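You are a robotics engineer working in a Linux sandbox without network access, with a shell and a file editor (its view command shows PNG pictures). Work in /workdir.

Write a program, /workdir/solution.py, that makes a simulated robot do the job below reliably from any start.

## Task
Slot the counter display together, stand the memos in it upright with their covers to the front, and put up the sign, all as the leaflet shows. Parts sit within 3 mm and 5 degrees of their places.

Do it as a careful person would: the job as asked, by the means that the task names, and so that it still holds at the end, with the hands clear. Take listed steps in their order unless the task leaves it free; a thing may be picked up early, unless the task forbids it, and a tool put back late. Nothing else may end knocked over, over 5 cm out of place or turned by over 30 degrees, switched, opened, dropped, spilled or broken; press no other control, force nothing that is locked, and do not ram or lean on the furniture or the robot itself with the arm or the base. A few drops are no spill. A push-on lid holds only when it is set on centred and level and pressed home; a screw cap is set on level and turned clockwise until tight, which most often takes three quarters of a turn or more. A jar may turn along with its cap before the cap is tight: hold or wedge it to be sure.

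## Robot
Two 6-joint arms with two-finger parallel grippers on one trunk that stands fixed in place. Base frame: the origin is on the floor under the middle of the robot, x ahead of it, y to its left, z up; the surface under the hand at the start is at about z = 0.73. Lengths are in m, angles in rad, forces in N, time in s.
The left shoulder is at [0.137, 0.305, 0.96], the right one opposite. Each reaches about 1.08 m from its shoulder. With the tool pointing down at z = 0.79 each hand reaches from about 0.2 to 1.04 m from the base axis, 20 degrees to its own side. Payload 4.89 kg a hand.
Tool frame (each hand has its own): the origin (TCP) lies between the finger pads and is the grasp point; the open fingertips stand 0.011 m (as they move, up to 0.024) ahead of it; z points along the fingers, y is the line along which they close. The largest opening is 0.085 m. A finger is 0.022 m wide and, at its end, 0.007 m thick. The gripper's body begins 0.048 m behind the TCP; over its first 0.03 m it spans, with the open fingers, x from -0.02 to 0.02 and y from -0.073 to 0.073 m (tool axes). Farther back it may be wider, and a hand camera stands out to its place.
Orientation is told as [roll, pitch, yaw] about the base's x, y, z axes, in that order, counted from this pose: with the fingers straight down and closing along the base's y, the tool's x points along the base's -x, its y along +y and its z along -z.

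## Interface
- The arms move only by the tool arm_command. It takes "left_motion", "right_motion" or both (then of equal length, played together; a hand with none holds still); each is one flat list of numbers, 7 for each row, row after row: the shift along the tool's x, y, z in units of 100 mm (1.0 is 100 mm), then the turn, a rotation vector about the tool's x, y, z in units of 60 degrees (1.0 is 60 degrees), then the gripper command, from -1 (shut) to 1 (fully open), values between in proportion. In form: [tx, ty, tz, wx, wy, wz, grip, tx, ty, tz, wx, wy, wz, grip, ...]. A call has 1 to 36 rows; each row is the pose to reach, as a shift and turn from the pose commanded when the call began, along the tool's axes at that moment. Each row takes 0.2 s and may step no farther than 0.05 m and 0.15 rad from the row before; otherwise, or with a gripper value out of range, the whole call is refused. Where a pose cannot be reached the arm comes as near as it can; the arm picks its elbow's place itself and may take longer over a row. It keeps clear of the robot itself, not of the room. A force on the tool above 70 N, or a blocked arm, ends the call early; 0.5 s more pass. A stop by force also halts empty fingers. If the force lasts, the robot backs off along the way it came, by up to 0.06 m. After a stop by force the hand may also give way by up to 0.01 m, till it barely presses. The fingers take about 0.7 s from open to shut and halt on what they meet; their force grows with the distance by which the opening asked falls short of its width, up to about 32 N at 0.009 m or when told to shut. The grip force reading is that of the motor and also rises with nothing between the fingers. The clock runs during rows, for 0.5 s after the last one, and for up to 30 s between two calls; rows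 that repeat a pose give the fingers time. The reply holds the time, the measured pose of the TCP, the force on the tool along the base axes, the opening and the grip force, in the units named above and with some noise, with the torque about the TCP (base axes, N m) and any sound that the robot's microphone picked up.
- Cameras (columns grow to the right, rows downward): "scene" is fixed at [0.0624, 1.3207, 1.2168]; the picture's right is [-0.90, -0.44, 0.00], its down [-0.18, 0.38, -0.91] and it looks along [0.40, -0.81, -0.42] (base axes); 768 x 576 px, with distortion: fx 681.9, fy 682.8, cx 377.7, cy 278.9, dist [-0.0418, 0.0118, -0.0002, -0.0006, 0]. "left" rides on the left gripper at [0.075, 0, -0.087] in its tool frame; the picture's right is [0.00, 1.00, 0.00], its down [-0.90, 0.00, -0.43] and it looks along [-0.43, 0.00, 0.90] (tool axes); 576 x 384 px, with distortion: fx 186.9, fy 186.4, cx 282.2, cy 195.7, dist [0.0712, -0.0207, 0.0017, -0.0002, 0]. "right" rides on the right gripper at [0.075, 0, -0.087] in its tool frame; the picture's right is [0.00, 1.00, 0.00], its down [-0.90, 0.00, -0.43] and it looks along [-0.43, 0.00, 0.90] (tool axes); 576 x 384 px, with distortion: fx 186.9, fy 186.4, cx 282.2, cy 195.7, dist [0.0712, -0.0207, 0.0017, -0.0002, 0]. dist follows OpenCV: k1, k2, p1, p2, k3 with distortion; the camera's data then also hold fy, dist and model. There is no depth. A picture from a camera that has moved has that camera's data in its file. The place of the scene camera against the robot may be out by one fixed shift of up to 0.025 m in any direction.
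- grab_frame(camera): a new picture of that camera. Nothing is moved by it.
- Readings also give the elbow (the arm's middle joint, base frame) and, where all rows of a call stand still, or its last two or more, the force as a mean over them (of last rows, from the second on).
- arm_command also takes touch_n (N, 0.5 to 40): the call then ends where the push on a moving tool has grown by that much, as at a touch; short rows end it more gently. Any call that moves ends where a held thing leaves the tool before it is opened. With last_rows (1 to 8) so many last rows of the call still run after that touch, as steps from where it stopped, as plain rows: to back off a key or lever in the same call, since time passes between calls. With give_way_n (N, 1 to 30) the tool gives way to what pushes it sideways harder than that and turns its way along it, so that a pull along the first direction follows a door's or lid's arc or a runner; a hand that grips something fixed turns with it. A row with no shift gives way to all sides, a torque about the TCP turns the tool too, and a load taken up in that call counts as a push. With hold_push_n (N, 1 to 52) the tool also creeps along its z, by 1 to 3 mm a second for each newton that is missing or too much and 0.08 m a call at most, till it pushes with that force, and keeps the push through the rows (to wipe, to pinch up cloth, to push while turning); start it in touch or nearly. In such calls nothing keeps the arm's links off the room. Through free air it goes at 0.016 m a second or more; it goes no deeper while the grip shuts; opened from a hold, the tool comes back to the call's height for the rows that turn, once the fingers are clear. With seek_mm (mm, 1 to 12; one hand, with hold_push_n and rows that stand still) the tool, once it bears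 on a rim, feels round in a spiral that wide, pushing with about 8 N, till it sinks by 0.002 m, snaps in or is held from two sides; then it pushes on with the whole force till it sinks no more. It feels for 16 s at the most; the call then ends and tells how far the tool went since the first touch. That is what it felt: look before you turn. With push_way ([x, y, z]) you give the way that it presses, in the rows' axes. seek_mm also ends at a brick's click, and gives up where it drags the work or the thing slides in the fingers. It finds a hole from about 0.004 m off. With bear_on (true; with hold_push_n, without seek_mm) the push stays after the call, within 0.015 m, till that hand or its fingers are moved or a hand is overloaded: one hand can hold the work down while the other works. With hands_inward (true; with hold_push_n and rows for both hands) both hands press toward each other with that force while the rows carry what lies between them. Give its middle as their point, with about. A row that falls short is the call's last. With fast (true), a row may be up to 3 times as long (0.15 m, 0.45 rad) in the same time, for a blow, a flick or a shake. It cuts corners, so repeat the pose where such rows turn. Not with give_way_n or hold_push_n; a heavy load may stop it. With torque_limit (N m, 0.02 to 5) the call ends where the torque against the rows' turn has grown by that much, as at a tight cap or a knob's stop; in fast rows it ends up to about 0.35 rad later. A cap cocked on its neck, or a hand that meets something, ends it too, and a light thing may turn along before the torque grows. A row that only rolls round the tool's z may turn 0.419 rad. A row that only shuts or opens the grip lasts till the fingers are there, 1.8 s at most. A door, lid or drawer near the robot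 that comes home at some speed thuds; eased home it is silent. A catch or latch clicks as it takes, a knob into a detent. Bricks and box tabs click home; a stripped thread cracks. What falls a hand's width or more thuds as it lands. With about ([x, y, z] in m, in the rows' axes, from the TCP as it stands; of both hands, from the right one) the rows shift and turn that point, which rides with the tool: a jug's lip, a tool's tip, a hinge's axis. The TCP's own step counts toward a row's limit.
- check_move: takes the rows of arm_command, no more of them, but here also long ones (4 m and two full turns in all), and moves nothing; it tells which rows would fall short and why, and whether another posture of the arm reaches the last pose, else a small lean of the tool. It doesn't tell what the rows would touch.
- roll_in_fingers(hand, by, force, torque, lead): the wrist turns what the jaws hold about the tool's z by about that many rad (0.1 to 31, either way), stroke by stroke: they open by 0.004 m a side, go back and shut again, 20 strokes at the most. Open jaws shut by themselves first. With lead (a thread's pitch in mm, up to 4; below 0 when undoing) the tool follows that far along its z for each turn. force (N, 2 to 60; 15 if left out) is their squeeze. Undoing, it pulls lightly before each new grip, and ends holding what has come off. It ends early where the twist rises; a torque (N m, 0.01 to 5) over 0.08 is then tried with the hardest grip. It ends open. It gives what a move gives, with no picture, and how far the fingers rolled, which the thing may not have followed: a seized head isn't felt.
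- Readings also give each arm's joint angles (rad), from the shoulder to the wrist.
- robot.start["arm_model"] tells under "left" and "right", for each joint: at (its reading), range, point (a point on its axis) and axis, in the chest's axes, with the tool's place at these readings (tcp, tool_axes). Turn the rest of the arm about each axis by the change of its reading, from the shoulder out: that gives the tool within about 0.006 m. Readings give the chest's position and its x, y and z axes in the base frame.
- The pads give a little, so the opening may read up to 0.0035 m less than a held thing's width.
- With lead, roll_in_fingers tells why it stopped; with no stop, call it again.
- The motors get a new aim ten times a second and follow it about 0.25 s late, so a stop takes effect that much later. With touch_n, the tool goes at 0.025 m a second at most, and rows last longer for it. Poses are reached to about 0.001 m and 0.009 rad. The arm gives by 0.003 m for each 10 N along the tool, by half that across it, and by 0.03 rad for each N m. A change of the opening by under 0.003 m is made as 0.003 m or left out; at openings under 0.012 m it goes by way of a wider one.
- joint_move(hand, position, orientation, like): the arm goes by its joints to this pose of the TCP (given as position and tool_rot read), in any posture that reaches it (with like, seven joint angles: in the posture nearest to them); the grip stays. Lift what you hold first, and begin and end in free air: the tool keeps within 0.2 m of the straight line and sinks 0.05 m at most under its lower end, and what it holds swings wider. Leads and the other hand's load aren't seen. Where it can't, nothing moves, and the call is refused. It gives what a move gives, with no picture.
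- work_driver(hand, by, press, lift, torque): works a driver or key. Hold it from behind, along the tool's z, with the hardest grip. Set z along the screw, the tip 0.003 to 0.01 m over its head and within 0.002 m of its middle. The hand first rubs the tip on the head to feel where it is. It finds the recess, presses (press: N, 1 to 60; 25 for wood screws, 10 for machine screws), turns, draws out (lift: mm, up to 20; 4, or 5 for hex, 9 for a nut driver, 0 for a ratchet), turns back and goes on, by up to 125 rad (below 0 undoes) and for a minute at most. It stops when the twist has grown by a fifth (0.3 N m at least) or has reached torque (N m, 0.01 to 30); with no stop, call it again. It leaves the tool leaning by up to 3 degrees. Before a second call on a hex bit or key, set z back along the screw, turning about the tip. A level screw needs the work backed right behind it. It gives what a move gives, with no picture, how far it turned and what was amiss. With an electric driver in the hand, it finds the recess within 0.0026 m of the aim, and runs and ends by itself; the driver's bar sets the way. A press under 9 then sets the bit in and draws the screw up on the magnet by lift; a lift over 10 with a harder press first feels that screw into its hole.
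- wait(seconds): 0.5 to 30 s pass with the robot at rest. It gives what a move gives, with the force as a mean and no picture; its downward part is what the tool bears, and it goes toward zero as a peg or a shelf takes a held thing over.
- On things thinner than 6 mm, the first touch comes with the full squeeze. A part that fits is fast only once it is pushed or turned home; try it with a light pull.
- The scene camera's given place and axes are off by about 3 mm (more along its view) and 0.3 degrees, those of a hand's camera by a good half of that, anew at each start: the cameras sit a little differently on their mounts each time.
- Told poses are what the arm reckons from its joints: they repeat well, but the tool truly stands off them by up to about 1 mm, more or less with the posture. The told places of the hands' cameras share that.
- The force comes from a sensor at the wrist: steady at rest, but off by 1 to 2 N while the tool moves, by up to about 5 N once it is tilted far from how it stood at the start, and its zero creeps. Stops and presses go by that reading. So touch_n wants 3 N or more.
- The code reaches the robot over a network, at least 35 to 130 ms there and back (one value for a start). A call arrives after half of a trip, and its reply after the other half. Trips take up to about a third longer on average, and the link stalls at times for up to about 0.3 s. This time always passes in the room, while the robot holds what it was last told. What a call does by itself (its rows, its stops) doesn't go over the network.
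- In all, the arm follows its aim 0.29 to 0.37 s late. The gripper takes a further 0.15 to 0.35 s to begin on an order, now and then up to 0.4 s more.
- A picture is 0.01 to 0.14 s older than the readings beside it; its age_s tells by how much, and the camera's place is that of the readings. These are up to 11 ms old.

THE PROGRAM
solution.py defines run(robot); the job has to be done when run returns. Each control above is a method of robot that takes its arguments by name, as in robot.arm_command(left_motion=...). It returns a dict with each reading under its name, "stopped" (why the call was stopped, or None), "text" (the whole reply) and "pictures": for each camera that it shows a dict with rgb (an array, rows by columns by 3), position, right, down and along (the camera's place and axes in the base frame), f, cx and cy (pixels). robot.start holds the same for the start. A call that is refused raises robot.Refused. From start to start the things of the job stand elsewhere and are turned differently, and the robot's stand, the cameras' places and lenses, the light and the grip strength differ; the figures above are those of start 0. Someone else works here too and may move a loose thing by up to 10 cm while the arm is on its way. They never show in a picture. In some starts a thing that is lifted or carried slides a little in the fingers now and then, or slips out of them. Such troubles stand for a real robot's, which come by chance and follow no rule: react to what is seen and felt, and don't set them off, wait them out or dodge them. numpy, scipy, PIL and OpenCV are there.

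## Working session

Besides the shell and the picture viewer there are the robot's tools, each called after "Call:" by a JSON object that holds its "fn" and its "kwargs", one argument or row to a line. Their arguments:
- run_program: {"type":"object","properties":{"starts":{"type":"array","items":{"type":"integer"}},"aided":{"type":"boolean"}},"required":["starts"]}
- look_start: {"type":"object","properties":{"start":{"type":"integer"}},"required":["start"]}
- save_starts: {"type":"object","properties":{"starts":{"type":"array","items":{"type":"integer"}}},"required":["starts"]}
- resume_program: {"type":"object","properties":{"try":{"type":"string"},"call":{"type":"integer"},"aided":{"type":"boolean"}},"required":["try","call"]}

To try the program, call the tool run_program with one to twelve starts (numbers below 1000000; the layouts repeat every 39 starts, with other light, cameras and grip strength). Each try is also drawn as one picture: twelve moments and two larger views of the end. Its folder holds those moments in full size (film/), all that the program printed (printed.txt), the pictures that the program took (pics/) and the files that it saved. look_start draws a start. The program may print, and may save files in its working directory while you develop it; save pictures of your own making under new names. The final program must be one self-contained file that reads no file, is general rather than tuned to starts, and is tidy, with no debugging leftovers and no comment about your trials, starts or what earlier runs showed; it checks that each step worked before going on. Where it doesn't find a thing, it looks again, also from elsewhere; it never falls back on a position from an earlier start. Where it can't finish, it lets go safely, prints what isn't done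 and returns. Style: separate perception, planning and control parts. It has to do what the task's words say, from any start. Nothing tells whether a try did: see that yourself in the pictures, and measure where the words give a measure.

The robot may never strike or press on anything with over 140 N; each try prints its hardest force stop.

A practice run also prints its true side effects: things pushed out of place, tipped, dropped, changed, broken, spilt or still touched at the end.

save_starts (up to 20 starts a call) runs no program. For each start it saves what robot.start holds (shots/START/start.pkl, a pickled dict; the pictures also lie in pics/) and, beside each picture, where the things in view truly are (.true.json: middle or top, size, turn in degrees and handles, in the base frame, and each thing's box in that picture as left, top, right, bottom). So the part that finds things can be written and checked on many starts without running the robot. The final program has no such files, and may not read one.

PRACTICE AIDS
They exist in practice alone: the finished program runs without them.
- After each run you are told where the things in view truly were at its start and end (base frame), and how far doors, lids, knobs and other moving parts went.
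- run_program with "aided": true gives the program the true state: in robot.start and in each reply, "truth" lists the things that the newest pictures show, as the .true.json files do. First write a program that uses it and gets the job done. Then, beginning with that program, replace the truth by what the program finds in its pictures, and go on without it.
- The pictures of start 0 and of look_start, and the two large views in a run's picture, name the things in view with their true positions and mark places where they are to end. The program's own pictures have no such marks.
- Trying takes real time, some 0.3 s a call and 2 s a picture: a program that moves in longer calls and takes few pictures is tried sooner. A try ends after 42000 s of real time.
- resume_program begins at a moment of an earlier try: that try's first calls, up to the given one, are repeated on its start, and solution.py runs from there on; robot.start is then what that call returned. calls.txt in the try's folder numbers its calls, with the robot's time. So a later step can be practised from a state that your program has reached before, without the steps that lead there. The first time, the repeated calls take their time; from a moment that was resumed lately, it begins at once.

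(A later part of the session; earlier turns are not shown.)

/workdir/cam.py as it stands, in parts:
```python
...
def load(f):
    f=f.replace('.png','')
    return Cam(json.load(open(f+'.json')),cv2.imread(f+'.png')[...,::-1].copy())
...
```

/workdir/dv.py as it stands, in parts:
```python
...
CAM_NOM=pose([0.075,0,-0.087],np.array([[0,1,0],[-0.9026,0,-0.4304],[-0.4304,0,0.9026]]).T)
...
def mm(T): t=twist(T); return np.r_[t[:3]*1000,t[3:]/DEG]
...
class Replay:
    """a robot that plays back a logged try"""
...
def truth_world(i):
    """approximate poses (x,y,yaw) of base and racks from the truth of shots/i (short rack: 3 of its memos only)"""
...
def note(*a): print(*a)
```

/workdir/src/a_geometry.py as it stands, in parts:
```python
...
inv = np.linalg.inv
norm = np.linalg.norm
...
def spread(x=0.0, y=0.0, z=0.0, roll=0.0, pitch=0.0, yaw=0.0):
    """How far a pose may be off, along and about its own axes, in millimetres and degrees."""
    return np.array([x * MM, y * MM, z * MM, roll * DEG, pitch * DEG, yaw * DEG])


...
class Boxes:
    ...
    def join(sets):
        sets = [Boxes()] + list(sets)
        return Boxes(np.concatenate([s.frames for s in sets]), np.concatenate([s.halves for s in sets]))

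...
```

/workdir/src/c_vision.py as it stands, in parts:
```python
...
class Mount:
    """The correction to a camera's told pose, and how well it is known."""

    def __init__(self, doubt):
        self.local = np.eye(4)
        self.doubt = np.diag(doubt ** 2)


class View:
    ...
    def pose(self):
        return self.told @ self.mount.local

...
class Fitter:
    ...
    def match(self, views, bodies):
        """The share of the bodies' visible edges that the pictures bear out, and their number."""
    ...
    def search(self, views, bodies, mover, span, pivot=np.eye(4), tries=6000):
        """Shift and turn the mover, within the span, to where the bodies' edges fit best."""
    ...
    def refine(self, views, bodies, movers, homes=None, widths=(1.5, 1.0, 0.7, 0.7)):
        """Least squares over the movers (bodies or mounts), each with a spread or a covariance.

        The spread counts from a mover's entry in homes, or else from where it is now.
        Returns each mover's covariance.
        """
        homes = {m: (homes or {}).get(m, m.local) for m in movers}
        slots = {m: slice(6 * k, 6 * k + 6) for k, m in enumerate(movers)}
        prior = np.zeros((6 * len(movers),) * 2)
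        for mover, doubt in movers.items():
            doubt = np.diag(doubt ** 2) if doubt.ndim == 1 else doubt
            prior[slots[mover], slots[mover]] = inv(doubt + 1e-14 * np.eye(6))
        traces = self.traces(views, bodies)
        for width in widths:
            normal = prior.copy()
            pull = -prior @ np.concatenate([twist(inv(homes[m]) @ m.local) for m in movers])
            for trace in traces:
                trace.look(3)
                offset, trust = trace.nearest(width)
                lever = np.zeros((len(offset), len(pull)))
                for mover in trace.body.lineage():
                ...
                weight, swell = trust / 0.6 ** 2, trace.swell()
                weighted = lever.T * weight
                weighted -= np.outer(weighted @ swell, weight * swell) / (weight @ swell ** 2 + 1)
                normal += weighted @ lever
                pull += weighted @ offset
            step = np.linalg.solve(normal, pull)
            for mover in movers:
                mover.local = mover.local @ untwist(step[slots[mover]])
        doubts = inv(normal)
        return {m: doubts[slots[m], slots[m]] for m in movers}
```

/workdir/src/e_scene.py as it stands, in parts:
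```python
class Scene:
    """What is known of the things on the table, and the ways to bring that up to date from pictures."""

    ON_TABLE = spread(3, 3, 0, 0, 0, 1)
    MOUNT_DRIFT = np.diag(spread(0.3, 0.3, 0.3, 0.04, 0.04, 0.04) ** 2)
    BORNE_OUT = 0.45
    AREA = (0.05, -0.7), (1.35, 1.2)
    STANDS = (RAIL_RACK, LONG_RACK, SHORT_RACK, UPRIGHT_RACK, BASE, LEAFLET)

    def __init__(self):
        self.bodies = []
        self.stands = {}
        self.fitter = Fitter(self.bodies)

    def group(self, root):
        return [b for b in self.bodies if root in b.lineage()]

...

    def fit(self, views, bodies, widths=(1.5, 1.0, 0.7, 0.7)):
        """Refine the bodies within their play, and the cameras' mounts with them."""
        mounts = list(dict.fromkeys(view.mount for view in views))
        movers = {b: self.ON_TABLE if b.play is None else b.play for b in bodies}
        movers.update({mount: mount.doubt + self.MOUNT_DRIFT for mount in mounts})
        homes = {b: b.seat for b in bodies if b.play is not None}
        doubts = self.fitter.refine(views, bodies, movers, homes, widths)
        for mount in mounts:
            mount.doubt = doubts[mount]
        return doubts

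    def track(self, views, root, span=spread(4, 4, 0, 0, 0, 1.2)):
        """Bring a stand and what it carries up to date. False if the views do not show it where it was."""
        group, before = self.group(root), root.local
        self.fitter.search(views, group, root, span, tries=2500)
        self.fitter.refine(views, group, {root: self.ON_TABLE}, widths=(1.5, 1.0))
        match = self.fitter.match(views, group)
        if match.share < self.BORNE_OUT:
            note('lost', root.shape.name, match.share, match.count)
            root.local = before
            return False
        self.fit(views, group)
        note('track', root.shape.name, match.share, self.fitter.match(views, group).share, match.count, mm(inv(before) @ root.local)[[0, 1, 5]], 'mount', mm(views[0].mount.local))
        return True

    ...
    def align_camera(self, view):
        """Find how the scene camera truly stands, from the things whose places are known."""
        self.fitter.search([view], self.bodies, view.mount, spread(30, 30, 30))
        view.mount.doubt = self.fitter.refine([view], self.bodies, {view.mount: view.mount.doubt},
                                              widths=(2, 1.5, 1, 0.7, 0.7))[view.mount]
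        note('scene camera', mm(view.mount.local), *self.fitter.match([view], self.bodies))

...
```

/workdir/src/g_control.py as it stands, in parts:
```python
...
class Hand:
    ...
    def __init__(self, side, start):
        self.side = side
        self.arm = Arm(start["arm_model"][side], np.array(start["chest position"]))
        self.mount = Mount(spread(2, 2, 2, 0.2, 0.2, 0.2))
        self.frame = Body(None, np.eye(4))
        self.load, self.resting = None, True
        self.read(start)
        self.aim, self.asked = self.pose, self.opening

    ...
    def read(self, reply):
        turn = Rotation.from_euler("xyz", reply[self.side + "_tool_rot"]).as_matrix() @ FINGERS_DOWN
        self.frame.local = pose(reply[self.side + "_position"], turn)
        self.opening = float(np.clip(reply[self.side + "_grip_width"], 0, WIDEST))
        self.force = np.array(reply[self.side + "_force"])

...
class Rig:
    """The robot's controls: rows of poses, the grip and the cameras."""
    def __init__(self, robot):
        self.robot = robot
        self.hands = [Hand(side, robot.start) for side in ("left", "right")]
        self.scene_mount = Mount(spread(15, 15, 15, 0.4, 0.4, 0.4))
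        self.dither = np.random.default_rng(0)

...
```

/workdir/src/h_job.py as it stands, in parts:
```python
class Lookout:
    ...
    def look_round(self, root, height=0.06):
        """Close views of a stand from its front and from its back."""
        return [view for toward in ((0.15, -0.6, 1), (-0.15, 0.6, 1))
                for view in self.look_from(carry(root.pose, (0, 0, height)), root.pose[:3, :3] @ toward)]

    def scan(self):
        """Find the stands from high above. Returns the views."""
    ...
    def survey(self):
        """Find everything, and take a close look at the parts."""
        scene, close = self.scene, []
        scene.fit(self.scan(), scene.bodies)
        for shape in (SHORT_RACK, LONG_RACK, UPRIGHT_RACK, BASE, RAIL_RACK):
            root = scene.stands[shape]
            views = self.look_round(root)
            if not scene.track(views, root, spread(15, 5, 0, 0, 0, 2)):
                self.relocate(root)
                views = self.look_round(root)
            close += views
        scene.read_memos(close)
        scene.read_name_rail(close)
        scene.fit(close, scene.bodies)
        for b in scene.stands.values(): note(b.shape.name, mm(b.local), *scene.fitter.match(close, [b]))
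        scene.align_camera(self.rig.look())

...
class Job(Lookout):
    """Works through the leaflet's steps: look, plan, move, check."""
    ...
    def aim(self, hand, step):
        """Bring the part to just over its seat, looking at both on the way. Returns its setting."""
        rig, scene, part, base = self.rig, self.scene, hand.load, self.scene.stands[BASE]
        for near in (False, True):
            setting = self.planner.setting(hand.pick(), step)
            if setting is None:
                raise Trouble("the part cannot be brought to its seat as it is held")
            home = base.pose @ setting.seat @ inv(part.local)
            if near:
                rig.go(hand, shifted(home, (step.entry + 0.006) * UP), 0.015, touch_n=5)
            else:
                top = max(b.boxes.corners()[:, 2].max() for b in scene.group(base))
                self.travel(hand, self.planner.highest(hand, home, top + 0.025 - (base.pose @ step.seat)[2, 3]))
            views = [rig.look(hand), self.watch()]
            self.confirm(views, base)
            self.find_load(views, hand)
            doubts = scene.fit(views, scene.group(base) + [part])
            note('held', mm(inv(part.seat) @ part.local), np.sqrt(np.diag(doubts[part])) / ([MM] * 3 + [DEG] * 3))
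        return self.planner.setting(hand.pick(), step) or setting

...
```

```bash
cd /workdir && cat > t7.py <<'E'
from dv import *
import dv
dv.note=lambda *a:None
rp=Replay(sys.argv[1]); J=Job(rp); V=[]
lk=J.rig.look
def look(h=None): v=lk(h); V.append(v); return v
J.rig.look=look
J.survey(); S=J.scene; V=[v for v in V if v.mount is not J.rig.scene_mount]
W=truth_world(int(sys.argv[1].split('start')[1]))
def rep():
    print('mounts',*[mm(h.mount.local) for h in J.rig.hands],'%.3f'%S.fitter.match(V,S.bodies).share)
    print(*[(S.stands[s].pose-T)[:2,3]*1000 for s,T in W.items()])
rep()
for it in range(4):
    if it==0:
        for h in J.rig.hands: h.mount.local=np.eye(4)
    movers={b: S.ON_TABLE if b.play is None else b.play for b in S.bodies}; homes={b:b.seat for b in S.bodies if b.play is not None}
    for h in J.rig.hands: movers[h.mount]=spread(1.5,1.5,1.5,.2,.2,.2); homes[h.mount]=np.eye(4)
    S.fitter.refine(V,S.bodies,movers,homes,(2.5,2,1.5,1,1,.7)); rep()
for k,v in enumerate(V):
    print(k,mm(v.told)[:3].round(),' '.join('%.2f/%-4d'%S.fitter.match([v],S.group(r)) for r in S.stands.values()),end=' ')
    m=v.mount; v.mount=Mount(spread(3,3,3,.5,.5,.5)); v.mount.local=m.local
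    S.fitter.search([v],S.bodies,v.mount,spread(5,5,5)); S.fitter.refine([v],S.bodies,{v.mount:v.mount.doubt}); print(mm(inv(m.local)@v.mount.local),'%.2f'%S.fitter.match([v],S.bodies).share)
E
python3 t7.py runs/011_start27
```

```text
mounts [-2.75  0.46  0.77 -0.17  0.06  0.09] [-0.08  3.07 -2.41 -0.14 -0.07  0.06] 0.577
[1.94 0.97] [1.48 1.12] [ 1.9  -0.49] [ 1.31 -3.  ] [ 0.95 -2.02]
mounts [-0.77 -0.54  0.36 -0.18  0.07  0.2 ] [ 0.4   3.48 -3.42 -0.22 -0.08  0.03] 0.720
[-0.26 -0.22] [-0.63  0.55] [-0.38 -0.79] [-0.3  -1.56] [-0.9  -0.45]
mounts [-0.79 -0.54  0.36 -0.18  0.08  0.2 ] [ 0.12  3.38 -3.18 -0.23 -0.04  0.05] 0.720
[-0.25 -0.2 ] [-0.62  0.54] [-0.39 -0.83] [-0.26 -1.54] [-0.89 -0.45]
mounts [-0.79 -0.53  0.38 -0.18  0.08  0.2 ] [-0.61  2.81 -2.96 -0.29  0.04  0.09] 0.721
[-0.25 -0.18] [-0.62  0.56] [-0.39 -0.8 ] [-0.24 -1.53] [-0.86 -0.43]
mounts [-0.77 -0.48  0.38 -0.17  0.08  0.2 ] [-0.7   2.59 -2.96 -0.3   0.05  0.1 ] 0.724
[-0.25 -0.17] [-0.62  0.6 ] [-0.36 -0.78] [-0.24 -1.51] [-0.86 -0.41]
0 [ 337. -279. 1241.] 0.00/0    0.71/734  0.62/631  0.49/173  0.53/360  0.25/75   [ 1.86  1.59 -0.65  0.14 -0.18 -0.11] 0.62
1 [ 524. -140. 1226.] 0.00/0    0.75/216  0.73/488  0.00/0    0.63/170  0.23/100  [ 0.01  0.07 -0.56 -0.01 -0.06  0.03] 0.67
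2 [ 337.   60. 1241.] 0.59/539  0.66/762  0.68/395  0.53/933  0.60/868  0.36/91   [-0.32  0.3   0.14  0.04  0.03  0.04] 0.60
3 [ 277.  580. 1242.] 0.75/914  0.87/610  0.84/327  0.68/1017 0.87/901  0.60/68   [ 1.77  0.52 -0.12  0.07 -0.1  -0.06] 0.80
4 [ 465.  600. 1248.] 0.76/910  0.82/601  0.85/316  0.64/1061 0.85/901  0.43/103  [ 1.74 -1.68 -0.54 -0.15 -0.1  -0.08] 0.78
5 [ 539.  199. 1218.] 0.79/316  0.50/14   0.68/255  0.00/0    0.78/293  0.43/170  [ 0.37 -0.06  0.58  0.12 -0.03  0.08] 0.75
6 [ 374.  280. 1248.] 0.78/801  0.87/595  0.85/452  0.67/767  0.80/926  0.45/84   [ 0.56 -0.48 -0.08 -0.07 -0.02 -0.  ] 0.78
7 [ 699.   69. 1046.] 0.75/213  0.81/638  0.82/351  0.72/847  0.75/307  0.35/7    [ 0.    0.22  0.57  0.03  0.02 -0.01] 0.79
8 [ 386.   23. 1047.] 0.79/24   0.79/388  0.74/362  0.00/0    0.73/498  0.51/129  [ 0.25 -0.66  0.29  0.06 -0.1   0.03] 0.82
9 [ 605.  203. 1047.] 0.81/223  0.80/410  0.77/480  0.67/930  0.73/226  0.00/0    [-0.1   0.38  0.32  0.01  0.01 -0.  ] 0.77
10 [ 299.  124. 1047.] 0.77/405  0.83/408  0.78/333  0.61/645  0.71/927  0.43/138  [-0.45 -0.33 -0.04  0.01 -0.01  0.06] 0.73
11 [ 410.  234. 1047.] 0.75/680  0.81/363  0.86/33   0.62/934  0.75/813  0.60/33   [-0.62  0.46 -0.13  0.03  0.08  0.08] 0.73
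12 [ 324.  539. 1046.] 0.73/76   0.86/99   0.00/0    0.71/811  0.88/896  0.60/62   [ 0.47  0.11 -0.77 -0.02  0.   -0.06] 0.82
13 [ 392.  450. 1046.] 0.75/489  0.00/0    0.00/0    0.55/108  0.79/676  0.44/144  [ 0.99 -0.81 -0.24 -0.04 -0.09  0.02] 0.80
14 [ 701.  388. 1046.] 0.79/756  0.66/29   0.00/0    0.83/267  0.76/439  0.49/66   [-0.56  0.73  0.19  0.05  0.03  0.01] 0.80
15 [ 506.  562. 1046.] 0.63/862  0.00/0    0.00/0    0.00/0    0.48/39   0.66/51   [ 2.15  2.23  1.91  0.67 -0.45 -0.07] 0.81
16 [ 526.  878. 1046.] 0.79/862  0.00/0    0.00/0    0.00/0    0.77/148  0.45/45   [ 2.23 -0.53  0.66 -0.13 -0.28 -0.12] 0.83
```

```bash
cd /workdir && cat > t8.py <<'E'
from dv import *
for f in sys.argv[1:]:
  log=pickle.load(open(f+'/log.pkl','rb')); rig=Rig(Replay(f)); D=[]
  for k,(n,kw,r) in enumerate(log):
    if 'left_position' in r:
        for h in rig.hands: h.read(r)
    if r.get('pictures') and 'left' in r['pictures']:
        h=rig.hands[0]; p=r['pictures']['left']
        T=pose(p['position'],Rotation.from_matrix(np.array([p['right'],p['down'],p['along']]).T).as_matrix())
        rows=np.reshape(log[k-1][1].get('left_motion',[0]*14),(-1,7))
        d=mm(inv(h.pose@CAM_NOM)@T); st=norm(rows[-1,:3]-rows[-2,:3])*100 if len(rows)>1 else 0
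        if k==0: print('start',d,p['position'],p['right'],r['left_position'],r['left_tool_rot'])
        D.append(np.r_[st,d])
  D=np.array(D)
  for lo,hi in((0,5),(5,15),(15,60)):
      m=(D[:,0]>=lo)&(D[:,0]<hi); print(lo,hi,m.sum(),D[m,1:].mean(0),D[m,1:].std(0))
print(log[5][2].keys()); print(log[6][2].keys(),log[6][2]['pictures']['right'])
E
python3 t8.py runs/010_start10
```

```text
start [ 0.35  0.69 -1.5   0.07 -0.05  0.08] [0.29 0.49 1.12] [-0.  1. -0.] [0.3609, 0.4912, 1.0284] [0.0, -0.002, 0.002]
0 5 2 [ 0.35  0.37 -1.29 -0.02 -0.08  0.07] [0.   0.32 0.21 0.09 0.03 0.01]
5 15 52 [ 0.01  0.33 -1.22  0.   -0.04  0.03] [0.19 0.25 0.19 0.04 0.04 0.04]
15 60 42 [ 0.18  0.45 -1.09  0.02 -0.03  0.05] [0.31 0.23 0.26 0.06 0.04 0.04]
dict_keys(['stopped', 'text', 'clock', 'left_position', 'left_tool_rot', 'left_force', 'left_torque', 'left_grip_width', 'left_finger_force', 'left_joint angles', 'left_elbow', 'right_position', 'right_tool_rot', 'right_force', 'right_torque', 'right_grip_width', 'right_finger_force', 'right_joint angles', 'right_elbow', "right joints allow a turn about the tool's z of", 'chest position', 'chest axes', 'truth', 'pictures'])
dict_keys(['stopped', 'text', 'taken', 'truth', 'pictures']) {'position': array([ 0.34, -0.28,  1.24]), 'right': array([-0.,  1.,  0.]), 'down': array([0.86, 0.  , 0.51]), 'along': array([ 0.51,  0.  , -0.86]), 'f': 186.9, 'cx': 282.2, 'cy': 195.7, 'fy': 186.4, 'dist': array([ 0.07, -0.02,  0.  , -0.  ,  0.  ]), 'model': 'radial', 'age_s': 0.045}
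```

```bash
cd /workdir && python3 - <<'E'
p='src/c_vision.py'; s=open(p).read()
s=s.replace('''    """The correction to a camera's told pose, and how well it is known."""

    def __init__(self, doubt):
        self.local = np.eye(4)
        self.doubt = np.diag(doubt ** 2)
''','''    """The correction to a camera's told pose: as calibrated (seat), and for the newest pictures (local)."""

    def __init__(self, play, calibrated_play):
        self.local = self.seat = np.eye(4)
        self.play, self.calibrated_play = play, calibrated_play

    def calibrate(self):
        self.seat, self.play = self.local, self.calibrated_play
''')
s=s.replace('''        """Least squares over the movers (bodies or mounts), each with a spread or a covariance.

        The spread counts from a mover's entry in homes, or else from where it is now.
        Returns each mover's covariance.
        """''','''        """Least squares over the movers (bodies or mounts), each with a spread.

        The spread counts from a mover's entry in homes, or else from where it is now.
        Returns how far each mover may still be off.
        """''')
s=s.replace('''        prior = np.zeros((6 * len(movers),) * 2)
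        for mover, doubt in movers.items():
            doubt = np.diag(doubt ** 2) if doubt.ndim == 1 else doubt
            prior[slots[mover], slots[mover]] = inv(doubt + 1e-14 * np.eye(6))
''','''        prior = np.diag(1 / (np.concatenate(list(movers.values())) ** 2 + 1e-14))
''')
s=s.replace('''        doubts = inv(normal)
        return {m: doubts[slots[m], slots[m]] for m in movers}''','''        doubts = np.sqrt(np.diag(inv(normal)))
        return {m: doubts[slots[m]] for m in movers}''')
open(p,'w').write(s)
p='src/e_scene.py'; s=open(p).read()
s=s.replace('''    MOUNT_DRIFT = np.diag(spread(0.3, 0.3, 0.3, 0.04, 0.04, 0.04) ** 2)
''','')
a=s.index('    def fit(self, views'); b=s.index('    def track(')
s=s[:a]+'''    def fit(self, views, bodies, widths=(1.5, 1.0, 0.7, 0.7)):
        """Refine the bodies, and the cameras' mounts with them, each within its play."""
        movers = list(bodies) + [view.mount for view in views]
        plays = {m: self.ON_TABLE if m.play is None else m.play for m in movers}
        return self.fitter.refine(views, bodies, plays, {m: m.seat for m in movers if m.play is not None}, widths)

    def fit_all(self, views):
        """Refine everything at once, with the cameras' mounts taken anew."""
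        for view in views:
            view.mount.local = view.mount.seat
        self.fit(views, self.bodies, (2.5, 2.0, 1.5))
        self.fit(views, self.bodies)

'''+s[b:]
a=s.index('        view.mount.doubt = self.fitter.refine'); b=s.index("        note('scene camera'")
s=s[:a]+'''        self.fitter.refine([view], self.bodies, {view.mount: view.mount.play}, widths=(2, 1.5, 1, 0.7, 0.7))
        view.mount.calibrate()
'''+s[b:]
s=s.replace('''        group, before = self.group(root), root.local
''','''        group, before = self.group(root), root.local
        for view in views:
            view.mount.local = view.mount.seat
''')
s=s.replace("'mount', mm(views[0].mount.local))","'mount', *[mm(inv(v.mount.seat) @ v.mount.local)[:3] for v in views[-2:]])")
open(p,'w').write(s)
p='src/g_control.py'; s=open(p).read()
s=s.replace("Mount(spread(2, 2, 2, 0.2, 0.2, 0.2))","Mount(spread(1.3, 1.3, 1.6, 0.18, 0.18, 0.18), spread(0.5, 0.3, 0.3, 0.04, 0.04, 0.04))")
s=s.replace("Mount(spread(15, 15, 15, 0.4, 0.4, 0.4))","Mount(spread(15, 15, 15, 0.4, 0.4, 0.4), spread(1.2, 1.2, 1.2, 0.03, 0.03, 0.03))")
open(p,'w').write(s)
p='src/h_job.py'; s=open(p).read()
s=s.replace('''        scene, close = self.scene, []
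        scene.fit(self.scan(), scene.bodies)
''','''        scene, far, close = self.scene, self.scan(), []
        scene.fit_all(far)
''')
s=s.replace('''                views = self.look_round(root)
            close += views
''','''                far, views = [], self.look_round(root)
            close += views
''')
s=s.replace('''        scene.fit(close, scene.bodies)
''','''        scene.fit_all(far + close)
        for hand in self.rig.hands:
            hand.mount.calibrate()
        note('mounts', *[mm(h.mount.local) for h in self.rig.hands], *scene.fitter.match(close, scene.bodies))
''')
s=s.replace("np.sqrt(np.diag(doubts[part]))","doubts[part]")
open(p,'w').write(s)
E
cat > t7.py <<'E'
from dv import *
import dv
dv.note=lambda *a:print(*a) if a[0] in('mounts','scene camera') else None
J=Job(Replay(sys.argv[1])); J.survey(); S=J.scene
print(*[(S.stands[s].pose-T)[:2,3]*1000 for s,T in truth_world(int(sys.argv[1].split('start')[1])).items()])
E
python3 t7.py runs/011_start27; python3 t7.py runs/010_start10; ./build.sh
```

```text
mounts [-0.62 -0.55  0.41 -0.16  0.06  0.2 ] [ 0.    2.93 -2.81 -0.22 -0.03  0.09] 0.7452129750111379 18676
scene camera [  5.82   3.96 -18.32  -0.29  -0.03   0.22] 0.8193929859873486 1535
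[-0.37 -0.29] [-0.73  0.64] [-0.55 -0.81] [-0.42 -1.5 ] [-1.07 -0.5 ]
mounts [-0.7  -0.49 -1.    0.1   0.04  0.13] [ 0.57  0.46 -0.73 -0.19 -0.25 -0.15] 0.7276007384924651 18063
scene camera [  4.46   6.96 -14.68  -0.02   0.46  -0.08] 0.8211124378333752 1694
[ 0.7 -0.5] [0.08 1.53] [ 0.33 -0.07] [-0.22  0.03] [-0.45 -0.12]
1845 solution.py
```

Call:
{"fn": "run_program", "kwargs": {
  "starts": [127,118,124,132]
}}

```text
start 127: the program ran to its end; ended at 1052 s after 712 calls; force stops 0; side effects: none; picture: runs/012_start127/film.png
truly, at the start (base frame, m): display base middle [0.516, 0.52, 0.766], turned -121.0 degrees; slotted upright middle [0.327, 0.602, 0.789], turned -87.0 degrees; slotted upright middle [0.329, 0.562, 0.789], turned -87.0 degrees; slotted upright middle [0.331, 0.522, 0.789], turned -87.0 degrees; slotted upright middle [0.333, 0.482, 0.789], turned -87.0 degrees; name rail middle [0.519, 0.791, 0.756], turned -12.0 degrees; slotted rail middle [0.526, 0.826, 0.756], turned -12.0 degrees; slotted rail middle [0.534, 0.861, 0.756], turned -12.0 degrees; slotted rail middle [0.542, 0.896, 0.756], turned -12.0 degrees; pocket memo middle [0.539, 0.273, 0.799], turned -100.0 degrees; pocket memo middle [0.404, 0.148, 0.799], turned -101.0 degrees; pocket memo middle [0.457, 0.287, 0.799], turned -100.0 degrees; pocket memo middle [0.486, 0.132, 0.799], turned -101.0 degrees; pocket memo middle [0.415, 0.294, 0.799], turned -100.0 degrees; pocket memo middle [0.581, 0.265, 0.799], turned -100.0 degrees; pocket memo middle [0.445, 0.14, 0.799], turned -101.0 degrees
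truly, at the end (base frame, m): display base middle [0.531, 0.54, 0.766], turned -119.0 degrees; slotted upright middle [0.595, 0.655, 0.787], turned -119.0 degrees; slotted upright middle [0.51, 0.501, 0.787], turned -120.0 degrees; slotted upright middle [0.467, 0.424, 0.787], turned -120.0 degrees; slotted upright middle [0.552, 0.578, 0.787], turned -119.0 degrees; name rail middle [0.506, 0.554, 0.762], turned -119.0 degrees; slotted rail middle [0.539, 0.535, 0.822], turned -119.0 degrees; slotted rail middle [0.556, 0.526, 0.822], turned -119.0 degrees; slotted rail middle [0.523, 0.545, 0.792], turned -119.0 degrees; pocket memo middle [0.557, 0.627, 0.805], turned -119.0 degrees; pocket memo middle [0.549, 0.535, 0.869], turned -119.0 degrees; pocket memo middle [0.487, 0.464, 0.835], turned -119.0 degrees; pocket memo middle [0.574, 0.617, 0.835], turned -119.0 degrees; pocket memo middle [0.473, 0.473, 0.805], turned -119.0 degrees; pocket memo middle [0.591, 0.609, 0.867], turned -119.0 degrees; pocket memo middle [0.53, 0.54, 0.835], turned -119.0 degrees
name rail: the part does not go in
rail 2: the part does not go in
purple memo of row 1: the part does not go in
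purple memo of row 3: the part does not go in
purple memo of row 3: the part does not go in
The display is complete.

start 118: the program ran to its end; ended at 592 s after 312 calls; force stops 0; side effects: w show rail1 is still touched; picture: runs/012_start118/film.png
truly, at the start (base frame, m): display base middle [0.832, -0.041, 0.766], turned 53.0 degrees; slotted upright middle [0.777, 0.08, 0.789], turned -153.0 degrees; slotted upright middle [0.741, 0.061, 0.789], turned -153.0 degrees; slotted upright middle [0.706, 0.043, 0.789], turned -153.0 degrees; slotted upright middle [0.67, 0.025, 0.789], turned -153.0 degrees; name rail middle [0.926, 0.202, 0.756], turned -50.0 degrees; slotted rail middle [0.954, 0.225, 0.756], turned -50.0 degrees; slotted rail middle [0.981, 0.248, 0.756], turned -50.0 degrees; slotted rail middle [1.009, 0.271, 0.756], turned -50.0 degrees; pocket memo middle [0.593, -0.221, 0.799], turned -136.0 degrees; pocket memo middle [0.479, -0.313, 0.799], turned -110.0 degrees; pocket memo middle [0.534, -0.161, 0.799], turned -136.0 degrees; pocket memo middle [0.557, -0.343, 0.799], turned -110.0 degrees; pocket memo middle [0.505, -0.131, 0.799], turned -136.0 degrees; pocket memo middle [0.623, -0.25, 0.799], turned -136.0 degrees; pocket memo middle [0.518, -0.328, 0.799], turned -110.0 degrees
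truly, at the end (base frame, m): display base middle [0.817, -0.028, 0.766], turned 46.0 degrees; slotted upright middle [0.787, -0.06, 0.787], turned 46.0 degrees; slotted upright middle [0.847, 0.004, 0.787], turned 46.0 degrees; slotted upright middle [0.908, 0.067, 0.787], turned 46.0 degrees; slotted upright middle [0.726, -0.123, 0.793], turned 46.0 degrees; name rail middle [0.838, -0.048, 0.765], turned 46.0 degrees; slotted rail middle [0.343, 0.58, 1.12], turned 180.0 degrees; slotted rail middle [0.981, 0.248, 0.756], turned -50.0 degrees; slotted rail middle [1.009, 0.272, 0.756], turned -50.0 degrees; pocket memo middle [0.653, -0.275, 0.799], turned -157.0 degrees; pocket memo middle [0.479, -0.313, 0.799], turned -110.0 degrees; pocket memo middle [0.621, -0.197, 0.799], turned -158.0 degrees; pocket memo middle [0.557, -0.343, 0.799], turned -110.0 degrees; pocket memo middle [0.605, -0.158, 0.799], turned -158.0 degrees; pocket memo middle [0.669, -0.313, 0.799], turned -157.0 degrees; pocket memo middle [0.518, -0.328, 0.799], turned -110.0 degrees
rail 1: the part does not go in
rail 1: the base is not to be found
rail 1: the base is not to be found
rail 1: the long memo rack was not where it had been
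rail 1: the base is not to be found
rail 1: the base is not to be found
Not done: rail 1, rail 2, rail 3, orange memo of row 1, teal memo of row 1, purple memo of row 1, orange memo of row 2, teal memo of row 2, purple memo of row 2, orange memo of row 3, teal memo of row 3, purple memo of row 3, sign

start 124: the program ran to its end; ended at 549 s after 313 calls; force stops 0; side effects: w show rail0 is still touched; picture: runs/012_start124/film.png
truly, at the start (base frame, m): display base middle [0.827, -0.062, 0.766], turned -134.0 degrees; slotted upright middle [0.786, 0.094, 0.789], turned -159.0 degrees; slotted upright middle [0.749, 0.08, 0.789], turned -159.0 degrees; slotted upright middle [0.711, 0.065, 0.789], turned -159.0 degrees; slotted upright middle [0.674, 0.051, 0.789], turned -159.0 degrees; name rail middle [0.979, 0.16, 0.756], turned -68.0 degrees; slotted rail middle [1.013, 0.173, 0.756], turned -68.0 degrees; slotted rail middle [1.046, 0.186, 0.756], turned -68.0 degrees; slotted rail middle [1.079, 0.2, 0.756], turned -68.0 degrees; pocket memo middle [0.587, -0.175, 0.799], turned -123.0 degrees; pocket memo middle [0.386, -0.242, 0.799], turned -128.0 degrees; pocket memo middle [0.517, -0.129, 0.799], turned -123.0 degrees; pocket memo middle [0.452, -0.295, 0.799], turned -128.0 degrees; pocket memo middle [0.482, -0.106, 0.799], turned -123.0 degrees; pocket memo middle [0.622, -0.198, 0.799], turned -123.0 degrees; pocket memo middle [0.419, -0.269, 0.799], turned -128.0 degrees
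truly, at the end (base frame, m): display base middle [0.832, -0.061, 0.766], turned -134.0 degrees; slotted upright middle [0.923, 0.034, 0.792], turned -134.0 degrees; slotted upright middle [0.793, 0.179, 0.732], turned -86.0 degrees; slotted upright middle [0.74, -0.156, 0.787], turned -134.0 degrees; slotted upright middle [0.801, -0.093, 0.787], turned -135.0 degrees; name rail middle [0.439, -0.559, 1.087], turned 180.0 degrees; slotted rail middle [1.013, 0.173, 0.756], turned -68.0 degrees; slotted rail middle [1.046, 0.186, 0.756], turned -68.0 degrees; slotted rail middle [1.079, 0.2, 0.756], turned -68.0 degrees; pocket memo middle [0.587, -0.175, 0.799], turned -123.0 degrees; pocket memo middle [0.386, -0.242, 0.799], turned -128.0 degrees; pocket memo middle [0.517, -0.129, 0.799], turned -123.0 degrees; pocket memo middle [0.452, -0.295, 0.799], turned -128.0 degrees; pocket memo middle [0.482, -0.106, 0.799], turned -123.0 degrees; pocket memo middle [0.622, -0.198, 0.799], turned -123.0 degrees; pocket memo middle [0.419, -0.269, 0.799], turned -128.0 degrees
upright 1: the leaflet was not where it had been
upright 1: the long memo rack was not where it had been
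upright 1: the leaflet was not where it had been
upright 2: the leaflet was not where it had been
upright 3: the leaflet was not where it had been
name rail: the part does not go in
name rail: the part cannot be brought to its seat as it is held
name rail: the part does not go in
name rail: the base is not to be found
name rail: the base is not to be found
name rail: the base is not to be found
Not done: name rail, rail 1, rail 2, rail 3, orange memo of row 1, teal memo of row 1, purple memo of row 1, orange memo of row 2, teal memo of row 2, purple memo of row 2, orange memo of row 3, teal memo of row 3, purple memo of row 3, sign

start 132: the program ran to its end; ended at 310 s after 166 calls; force stops 0; side effects: none; picture: runs/012_start132/film.png
truly, at the start (base frame, m): display base middle [0.874, 0.03, 0.766], turned 39.0 degrees; slotted upright middle [0.815, 0.149, 0.789], turned -159.0 degrees; slotted upright middle [0.778, 0.134, 0.789], turned -159.0 degrees; slotted upright middle [0.74, 0.12, 0.789], turned -159.0 degrees; slotted upright middle [0.703, 0.106, 0.789], turned -159.0 degrees; name rail middle [1.032, 0.198, 0.756], turned -31.0 degrees; slotted rail middle [1.05, 0.229, 0.756], turned -31.0 degrees; slotted rail middle [1.069, 0.26, 0.756], turned -31.0 degrees; slotted rail middle [1.087, 0.291, 0.756], turned -31.0 degrees; pocket memo middle [0.72, -0.173, 0.799], turned -137.0 degrees; pocket memo middle [0.598, -0.196, 0.799], turned -166.0 degrees; pocket memo middle [0.663, -0.111, 0.799], turned -137.0 degrees; pocket memo middle [0.618, -0.278, 0.799], turned -166.0 degrees; pocket memo middle [0.634, -0.081, 0.799], turned -137.0 degrees; pocket memo middle [0.749, -0.203, 0.799], turned -137.0 degrees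; pocket memo middle [0.608, -0.237, 0.799], turned -166.0 degrees
truly, at the end (base frame, m): display base middle [0.844, 0.02, 0.766], turned 55.0 degrees; slotted upright middle [0.768, -0.089, 0.787], turned 55.0 degrees; slotted upright middle [0.78, 0.135, 0.789], turned -160.0 degrees; slotted upright middle [0.742, 0.121, 0.789], turned -160.0 degrees; slotted upright middle [0.818, -0.016, 0.787], turned 56.0 degrees; name rail middle [1.032, 0.198, 0.756], turned -31.0 degrees; slotted rail middle [1.05, 0.229, 0.756], turned -31.0 degrees; slotted rail middle [1.069, 0.26, 0.756], turned -31.0 degrees; slotted rail middle [1.087, 0.291, 0.756], turned -31.0 degrees; pocket memo middle [0.72, -0.173, 0.799], turned -137.0 degrees; pocket memo middle [0.598, -0.196, 0.799], turned -166.0 degrees; pocket memo middle [0.663, -0.111, 0.799], turned -137.0 degrees; pocket memo middle [0.618, -0.278, 0.799], turned -166.0 degrees; pocket memo middle [0.634, -0.081, 0.799], turned -137.0 degrees; pocket memo middle [0.749, -0.203, 0.799], turned -137.0 degrees; pocket memo middle [0.608, -0.237, 0.799], turned -166.0 degrees
upright 2: the part does not sit in its place
upright 3: the upright has left the fingers
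n_path>.Trouble: the upright has left the fingers

During handling of the above exception, another exception occurred:

Traceback (most recent call last):
  File "solution.py", line 1840, in run
    try: _run(_ROBOT)
         ~~~~^^^^^^^^
  File "solution.py", line 1818, in run
    Job(robot).do()
    ~~~~~~~~~~~~~^^
  File "solution.py", line 1804, in do
    if not self.insist(step.name, lambda attempt: self.carry_out(step, attempt)):
           ~~~~~~~~~~~^^^^^^^^^^^^^^^^^^^^^^^^^^^^^^^^^^^^^^^^^^^^^^^^^^^^^^^^^^
  File "solution.py", line 1797, in insist
    self.recover()
    ~~~~~~~~~~~~^^
  File "solution.py", line 1783, in recover
    raise SystemError('dropped')
SystemError: dropped
```

```bash
cd /workdir; grep -v -e '] track' -e settle -e '] place ' -e '] memo' -e '] stands' -e lean runs/012_start127/notes.txt | sed -n 9,125p | cut -c1-170 | sed 's/  */ /g'
```

```text
[40] scene camera [-8.79 16.83 -0.59 -0.32 -0.13 -0.03] 0.80 2927
[40] == upright 1 left [ 19. 0. 101.85 0. 180. 0. ]
[47] gripped 3.80 [0. 0.4 0.9] [-0.2 -0.13 -0.25 -0.29 0.1 0.13]
[49] lifted [-0.2 0.5 0. ] 0.70 750 0.65 755
[52] locate upright 0.76 [ 0.19 0.11 0.02 -0.2 0.23 -0.05] 0.59 [ 3.57 0.12 -5.94 -0.21 0.17 -0.05] [94, 0]
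[52] held [-0.02 0. -0.04 0.01 0.05 -0. ] [0.45 0.14 0.6 0.12 0.39 0.17]
[55] locate upright 0.75 [-0.02 -0.06 -0.17 0.12 0.25 0.02] 0.69 [-0.02 -0.06 -0.17 0.12 0.25 0.02] [93, 0]
[55] held [ 0.03 -0. -0.17 -0.01 0.11 -0.01] [0.46 0.14 0.47 0.12 0.35 0.17]
[59] entered (0, 0) False [-0.51 -0.03 61.25 0.09 0.03 -0.03] [ 0.4 -0.1 3.5]
[60] stopped stopped in row 22 (left hand): the force on the tool changed by as much as was asked; the commanded pose now lies on the row's line, as far along as the tool
[60] lowered True [ 0.73 0.36 -0.52 0.03 0.14 0.02] [-0.2 0.1 1.5]
[65] stopped stopped in row 13 (left hand): the force on the tool changed by as much as was asked; the commanded pose now lies on the row's line, as far along as the tool
[65] pressed 30 True -0.28 [ 0.4 -0.6 1.3]
[68] locate upright 0.79 [-0.08 0.03 0.11 0.01 0.05 0.09] 0.73 [-0.08 0.03 0.11 0.01 0.05 0.09] [149, 0]
[68] sits upright 0.79 [-0.41 -0.05 0.36 -0.16 0.12 0.43]
[68] == upright 2 left [ 18.42 0. 101.89 -0. -172. -0. ]
[75] gripped 3.80 [ 0.6 0.5 -0.2] [ 0.4 0.21 1.75 0.08 -0.12 0.27]
[77] lifted [0.1 0.3 0.1] 0.68 662 0.62 683
[80] locate upright 0.73 [-0.41 -0.06 0.28 0.04 0.39 0.08] 0.67 [-0.41 -0.06 0.28 0.04 0.39 0.08] [83, 0]
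[80] held [-0.13 -0. -0.03 -0.02 0.13 0.03] [0.44 0.14 0.55 0.13 0.35 0.18]
[83] locate upright 0.74 [-0.12 0.02 -0.09 -0.04 0.07 -0.03] 0.68 [-7.96 0.02 0.27 -0.04 0.04 -0. ] [98, 0]
[83] held [-0.03 -0. -0.04 -0. 0.05 -0.01] [0.45 0.14 0.53 0.13 0.34 0.18]
[86] entered (0, 0) False [-0.32 0.24 60.9 0.31 -0.07 -0.05] [-1. 0.1 4.3]
[87] stopped stopped in row 22 (left hand): the force on the tool changed by as much as was asked; the commanded pose now lies on the row's line, as far along as the tool
[87] lowered True [ 0.54 0.54 -0. 0.2 -0.07 -0.03] [0.8 0.7 1.5]
[92] stopped stopped in row 13 (left hand): the force on the tool changed by as much as was asked; the commanded pose now lies on the row's line, as far along as the tool
[92] pressed 30 True -0.88 [0.9 0.1 2.2]
[95] locate upright 0.68 [-0.03 -0.05 0.06 -0.04 0.02 -0. ] 0.62 [-0.03 -0.05 0.06 -0.04 0.02 -0. ] [130, 0]
[95] sits upright 0.68 [-0.11 -0.06 0.15 -0.12 0.04 0.02]
[95] == upright 3 left [ 19. 0. 101.85 0. 180. 0. ]
[102] gripped 3.80 [0.8 1.1 1. ] [ 0.85 -0.18 0.24 0.11 0.15 0.1 ]
[104] lifted [-0.1 0.4 -0.4] 0.74 474 0.67 484
[107] locate upright 0.79 [-0.03 0.06 0.12 -0.06 0.5 -0.06] 0.73 [-0.03 0.06 0.12 -0.06 0.5 -0.06] [95, 0]
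[107] held [-0.08 0. -0.1 0.02 0.14 -0.01] [0.45 0.14 0.46 0.12 0.35 0.17]
[110] locate upright 0.78 [-0.18 -0.02 -0.04 0.02 0.11 0. ] 0.72 [-0.18 -0.02 -0.04 0.02 0.11 0. ] [97, 0]
[110] held [-0.05 -0. -0.03 -0.01 0.06 -0.02] [0.44 0.14 0.47 0.12 0.35 0.17]
[114] entered (0, 0) False [-1.03 -0.3 60.86 -0.26 -0.14 0.11] [0. 1. 2.6]
[115] stopped stopped in row 22 (left hand): the force on the tool changed by as much as was asked; the commanded pose now lies on the row's line, as far along as the too
[115] lowered True [ 0.35 -0.15 -0.45 -0.15 0.15 0.11] [0.5 0.3 0.2]
[120] stopped stopped in row 13 (left hand): the force on the tool changed by as much as was asked; the commanded pose now lies on the row's line, as far along as the too
[120] pressed 30 True -0.21 [0.6 0.7 0.8]
[123] locate upright 0.64 [-0.08 0.03 0.17 -0.01 0.02 0.07] 0.58 [-0.08 0.03 0.17 -0.01 0.02 0.07] [148, 0]
[123] sits upright 0.64 [-0.39 -0.11 0.42 0.01 0.03 0.3 ]
[123] == upright 4 left [ 18.71 0. 101.86 -0. -176. -0. ]
[130] gripped 3.80 [0.5 0.9 1.2] [ 0.78 -0.29 0.61 -0.13 0.11 0.2 ]
[132] lifted [ 0.5 0.5 -0.4] 0.73 313 0.74 314
[135] locate upright 0.74 [-0.58 0.02 0.06 0.04 0.57 -0.05] 0.68 [-0.58 0.02 0.06 0.04 0.57 -0.05] [93, 0]
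[135] held [-0.22 0. -0.07 0.02 0.23 -0.01] [0.44 0.14 0.51 0.12 0.35 0.18]
[138] locate upright 0.79 [-0.06 -0.05 0.2 -0.03 -0.17 0.04] 0.73 [-0.06 -0.05 0.2 -0.03 -0.17 0.04] [93, 0]
[138] held [ 0.01 -0. 0.09 -0.04 -0.06 -0.01] [0.43 0.14 0.51 0.12 0.34 0.17]
[143] entered (0, 0) False [-0.42 0.51 61.34 -0.12 0.08 -0.07] [-0.7 0.4 3.8]
[144] stopped stopped in row 22 (left hand): the force on the tool changed by as much as was asked; the commanded pose now lies on the row's line, as far along as the too
[144] lowered True [ 0.41 0.56 0.19 -0.01 0.25 -0.08] [0.3 0.6 0.3]
[149] stopped stopped in row 13 (left hand): the force on the tool changed by as much as was asked; the commanded pose now lies on the row's line, as far along as the too
[149] pressed 30 True -0.40 [0.4 0.5 2. ]
[152] locate upright 0.65 [-0.12 -0.02 0.22 -0.02 0.1 -0.02] 0.59 [-0.12 -0.02 0.22 -0.02 0.1 -0.02] [132, 0]
[152] sits upright 0.65 [-0.22 -0.04 0.6 -0.08 0.25 0.02]
[152] == name rail left [ 0. 0. 47.85 0. 180. 0. ]
[160] gripped 3.80 [-0.2 1.4 1. ] [ 0.48 -0.2 1.25 0.29 -0.11 0.03]
[162] lifted [ 0.2 0.5 -1. ] 0.69 297 0.62 307
[165] locate name rail 0.82 [ 2.01 -0.03 -0.63 -0.01 -0.26 0. ] 0.75 [ 2.34 -0.03 -0.34 -0.02 -0.31 0. ] [45, 67]
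[165] held [ 0.06 -0. 0.01 -0.04 0.03 -0.03] [0.45 0.14 0.82 0.18 0.48 0.1 ]
[168] locate name rail 0.81 [-0.3 -0.02 0.57 -0.06 0.45 0.01] 0.75 [-0.3 -0.02 0.57 -0.06 0.45 0.01] [46, 61]
[168] held [-0.07 -0.01 0.11 -0.09 0.04 0. ] [0.46 0.14 0.84 0.18 0.49 0.1 ]
[174] entered (0, 0) False [ 0.63 -0.19 28.56 -0.31 0.14 -0.22] [-1. -0.5 1.4]
[175] stopped stopped in row 12 (left hand): the force on the tool changed by as much as was asked; the commanded pose now lies on the row's line, as far along as the too
[175] lowered True [ 1.11 0.07 9.66 -0.2 0.14 -0.22] [ 0.1 -0.7 -0.8]
[182] stopped stopped in row 6 (left hand): the force on the tool changed by as much as was asked; the commanded pose now lies on the row's line, as far along as the tool
[182] entered (0, 1) True [ 0.3 1.03 33.48 -0.2 -0.26 -0.11] [-3. -0.6 -1.2]
[188] stopped stopped in row 6 (left hand): the force on the tool changed by as much as was asked; the commanded pose now lies on the row's line, as far along as the tool
[188] entered (0, -1) True [-0.38 -0.96 35.26 -0.09 0.09 0.12] [ 1. 0.1 -2. ]
[194] entered (-1, 0) False [-1.21 -0.09 29.25 -0.09 0.49 0.18] [-1.7 -1.3 3.7]
[195] stopped stopped in row 8 (left hand): the force on the tool changed by as much as was asked; the commanded pose now lies on the row's line, as far along as the tool
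[195] lowered True [ 0.63 0.1 18.86 -0.09 0.09 0.06] [-1.4 -2.3 2. ]
[197] TROUBLE name rail the part does not go in
[200] locate name rail 0.82 [ 0.23 -0.04 0.28 0.04 0.02 0.07] 0.76 [ 0.23 -0.04 0.28 0.04 0.02 0.07] [46, 64]
[200] held [ 0.15 -0. -0. -0.02 -0.2 0. ] [0.45 0.14 0.83 0.18 0.48 0.1 ]
[203] locate name rail 0.81 [-0.38 -0.15 0.21 0.13 0. 0.04] 0.75 [-0.38 -0.15 0.21 0.13 0. 0.04] [46, 58]
[203] held [-0.09 -0.01 0.06 -0.05 -0.11 -0.07] [0.48 0.14 0.85 0.18 0.5 0.1 ]
[208] entered (0, 0) False [ 0.52 -0.09 28.7 -0.11 0.37 0.01] [1. 1.5 3.4]
[209] lowered False [-0.08 0.23 3.6 0. 0.37 0.07] [-0.1 1.1 3.4]
[214] stopped stopped in row 15 (left hand): the force on the tool changed by as much as was asked; the commanded pose now lies on the row's line, as far along as the too
[214] pressed -30 True -0.28 [0.3 0.3 2.5]
[217] locate name rail 0.81 [-0.14 0.04 -0.08 -0.05 -0.06 0.01] 0.75 [-0.14 0.04 -0.08 -0.05 -0.06 0.01] [111, 20]
[217] sits name rail 0.81 [-0.07 0.1 0. -0.13 -0.13 0.09]
[217] == rail 1 left [ 0. 0. 47.85 0. 180. 0. ]
[224] gripped 3.80 [0. 1.2 0.4] [-0.9 0.09 -0.45 -0.11 -0.17 0.16]
[226] lifted [ 0.4 1.6 -0.8] 0.75 233 0.73 247
[229] locate rail 0.76 [ 1.01 -0.14 -0.53 0.12 -0.21 0. ] 0.70 [ 1.34 -0.15 0.33 0.13 -0.9 -0.03] [46, 71]
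[229] held [ 0.16 -0.01 -0.06 -0.03 -0. -0.06] [0.46 0.14 0.8 0.18 0.46 0.09]
[232] locate rail 0.82 [-0.36 -0.04 -0.01 -0.01 0.03 -0. ] 0.76 [ 0.21 -0.06 3.08 -0.01 -1.66 -0.02] [46, 72]
[232] held [-0.03 -0. -0.02 -0.04 0.04 -0.02] [0.44 0.14 0.8 0.18 0.46 0.1 ]
[238] entered (0, 0) False [-0.77 -0.04 28.88 -0.14 -0.08 -0.23] [-0.2 0.3 2.6]
[239] stopped stopped in row 16 (left hand): the force on the tool changed by as much as was asked; the commanded pose now lies on the row's line, as far along as the too
[239] lowered True [-0.77 0.2 -1.22 0.15 -0.08 -0.23] [0.2 1.1 1.1]
[244] stopped stopped in row 15 (left hand): the force on the tool changed by as much as was asked; the commanded pose now lies on the row's line, as far along as the too
[244] pressed -30 True -0.07 [0.5 0.4 1.7]
[247] locate rail 0.81 [-0.04 0.06 -0.05 0.04 -0.03 0. ] 0.71 [-0.21 0.17 -1.28 -0.28 -0.02 0. ] [66, 18]
[247] sits rail 0.81 [-0.1 0.25 0.02 0.46 -0.07 -0.01]
[247] == rail 2 left [ 0. 0. 47.85 0. 180. 0. ]
[254] gripped 3.80 [-0.2 1.6 -0.4] [-0.28 -0.33 0.04 -0.11 -0.29 0.14]
[256] lifted [-0.1 0.9 0. ] 0.70 151 0.68 161
[259] locate rail 0.74 [ 1.24 -0.03 -0.67 0.01 -0.35 0.05] 0.66 [ 1.08 -0.03 -2.56 0.04 0.4 0.01] [44, 76]
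[259] held [ 0.17 -0. -0.04 -0.01 -0.05 -0.03] [0.45 0.14 0.79 0.18 0.45 0.1 ]
[262] locate rail 0.81 [-0.04 -0.04 -0.22 -0.01 0.1 -0.06] 0.75 [-0.04 -0.04 -0.22 -0.01 0.1 -0.06] [44, 70]
[262] held [-0.01 -0. -0.18 -0.04 0.1 -0.03] [0.44 0.14 0.79 0.18 0.45 0.1 ]
[265] entered (0, 0) False [ 0.28 0.09 29.29 -0.04 -0.03 0.12] [-0.2 1. 3.7]
[266] stopped stopped in row 10 (left hand): the force on the tool changed by as much as was asked; the commanded pose now lies on the row's line, as far along as the too
[266] lowered True [ 0.55 0.29 8.88 -0.16 0.25 0.12] [-0.2 -0.2 1.1]
[272] stopped stopped in row 6 (left hand): the force on the tool changed by as much as was asked; the commanded pose now lies on the row's line, as far along as the tool
[272] entered (0, 1) True [-1.09 1.1 30.2 0.19 -0.49 0. ] [-1.5 1.5 -1.9]
[273] stopped stopped in row 5 (left hand): the force on the tool changed by as much as was asked; the commanded pose now lies on the row's line, as far along as the tool
[273] lowered True [-1.13 0.85 25.3 -0.15 -0.61 0. ] [-0.8 1. -3.1]
[279] entered (0, -1) False [ 0.16 -1.3 28.89 0.19 -0.03 0. ] [1.9 0.8 2. ]
[280] stopped stopped in row 5 (left hand): the force on the tool changed by as much as was asked; the commanded pose now lies on the row's line, as far along as the tool
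[280] lowered True [ 0.34 -0.76 24.79 0.02 -0.03 -0.17] [ 0.2 -1.8 0.4]
[286] entered (-1, 0) False [-2.38 0.52 29.49 -0.04 -0.2 0. ] [0.2 0.4 3.4]
```

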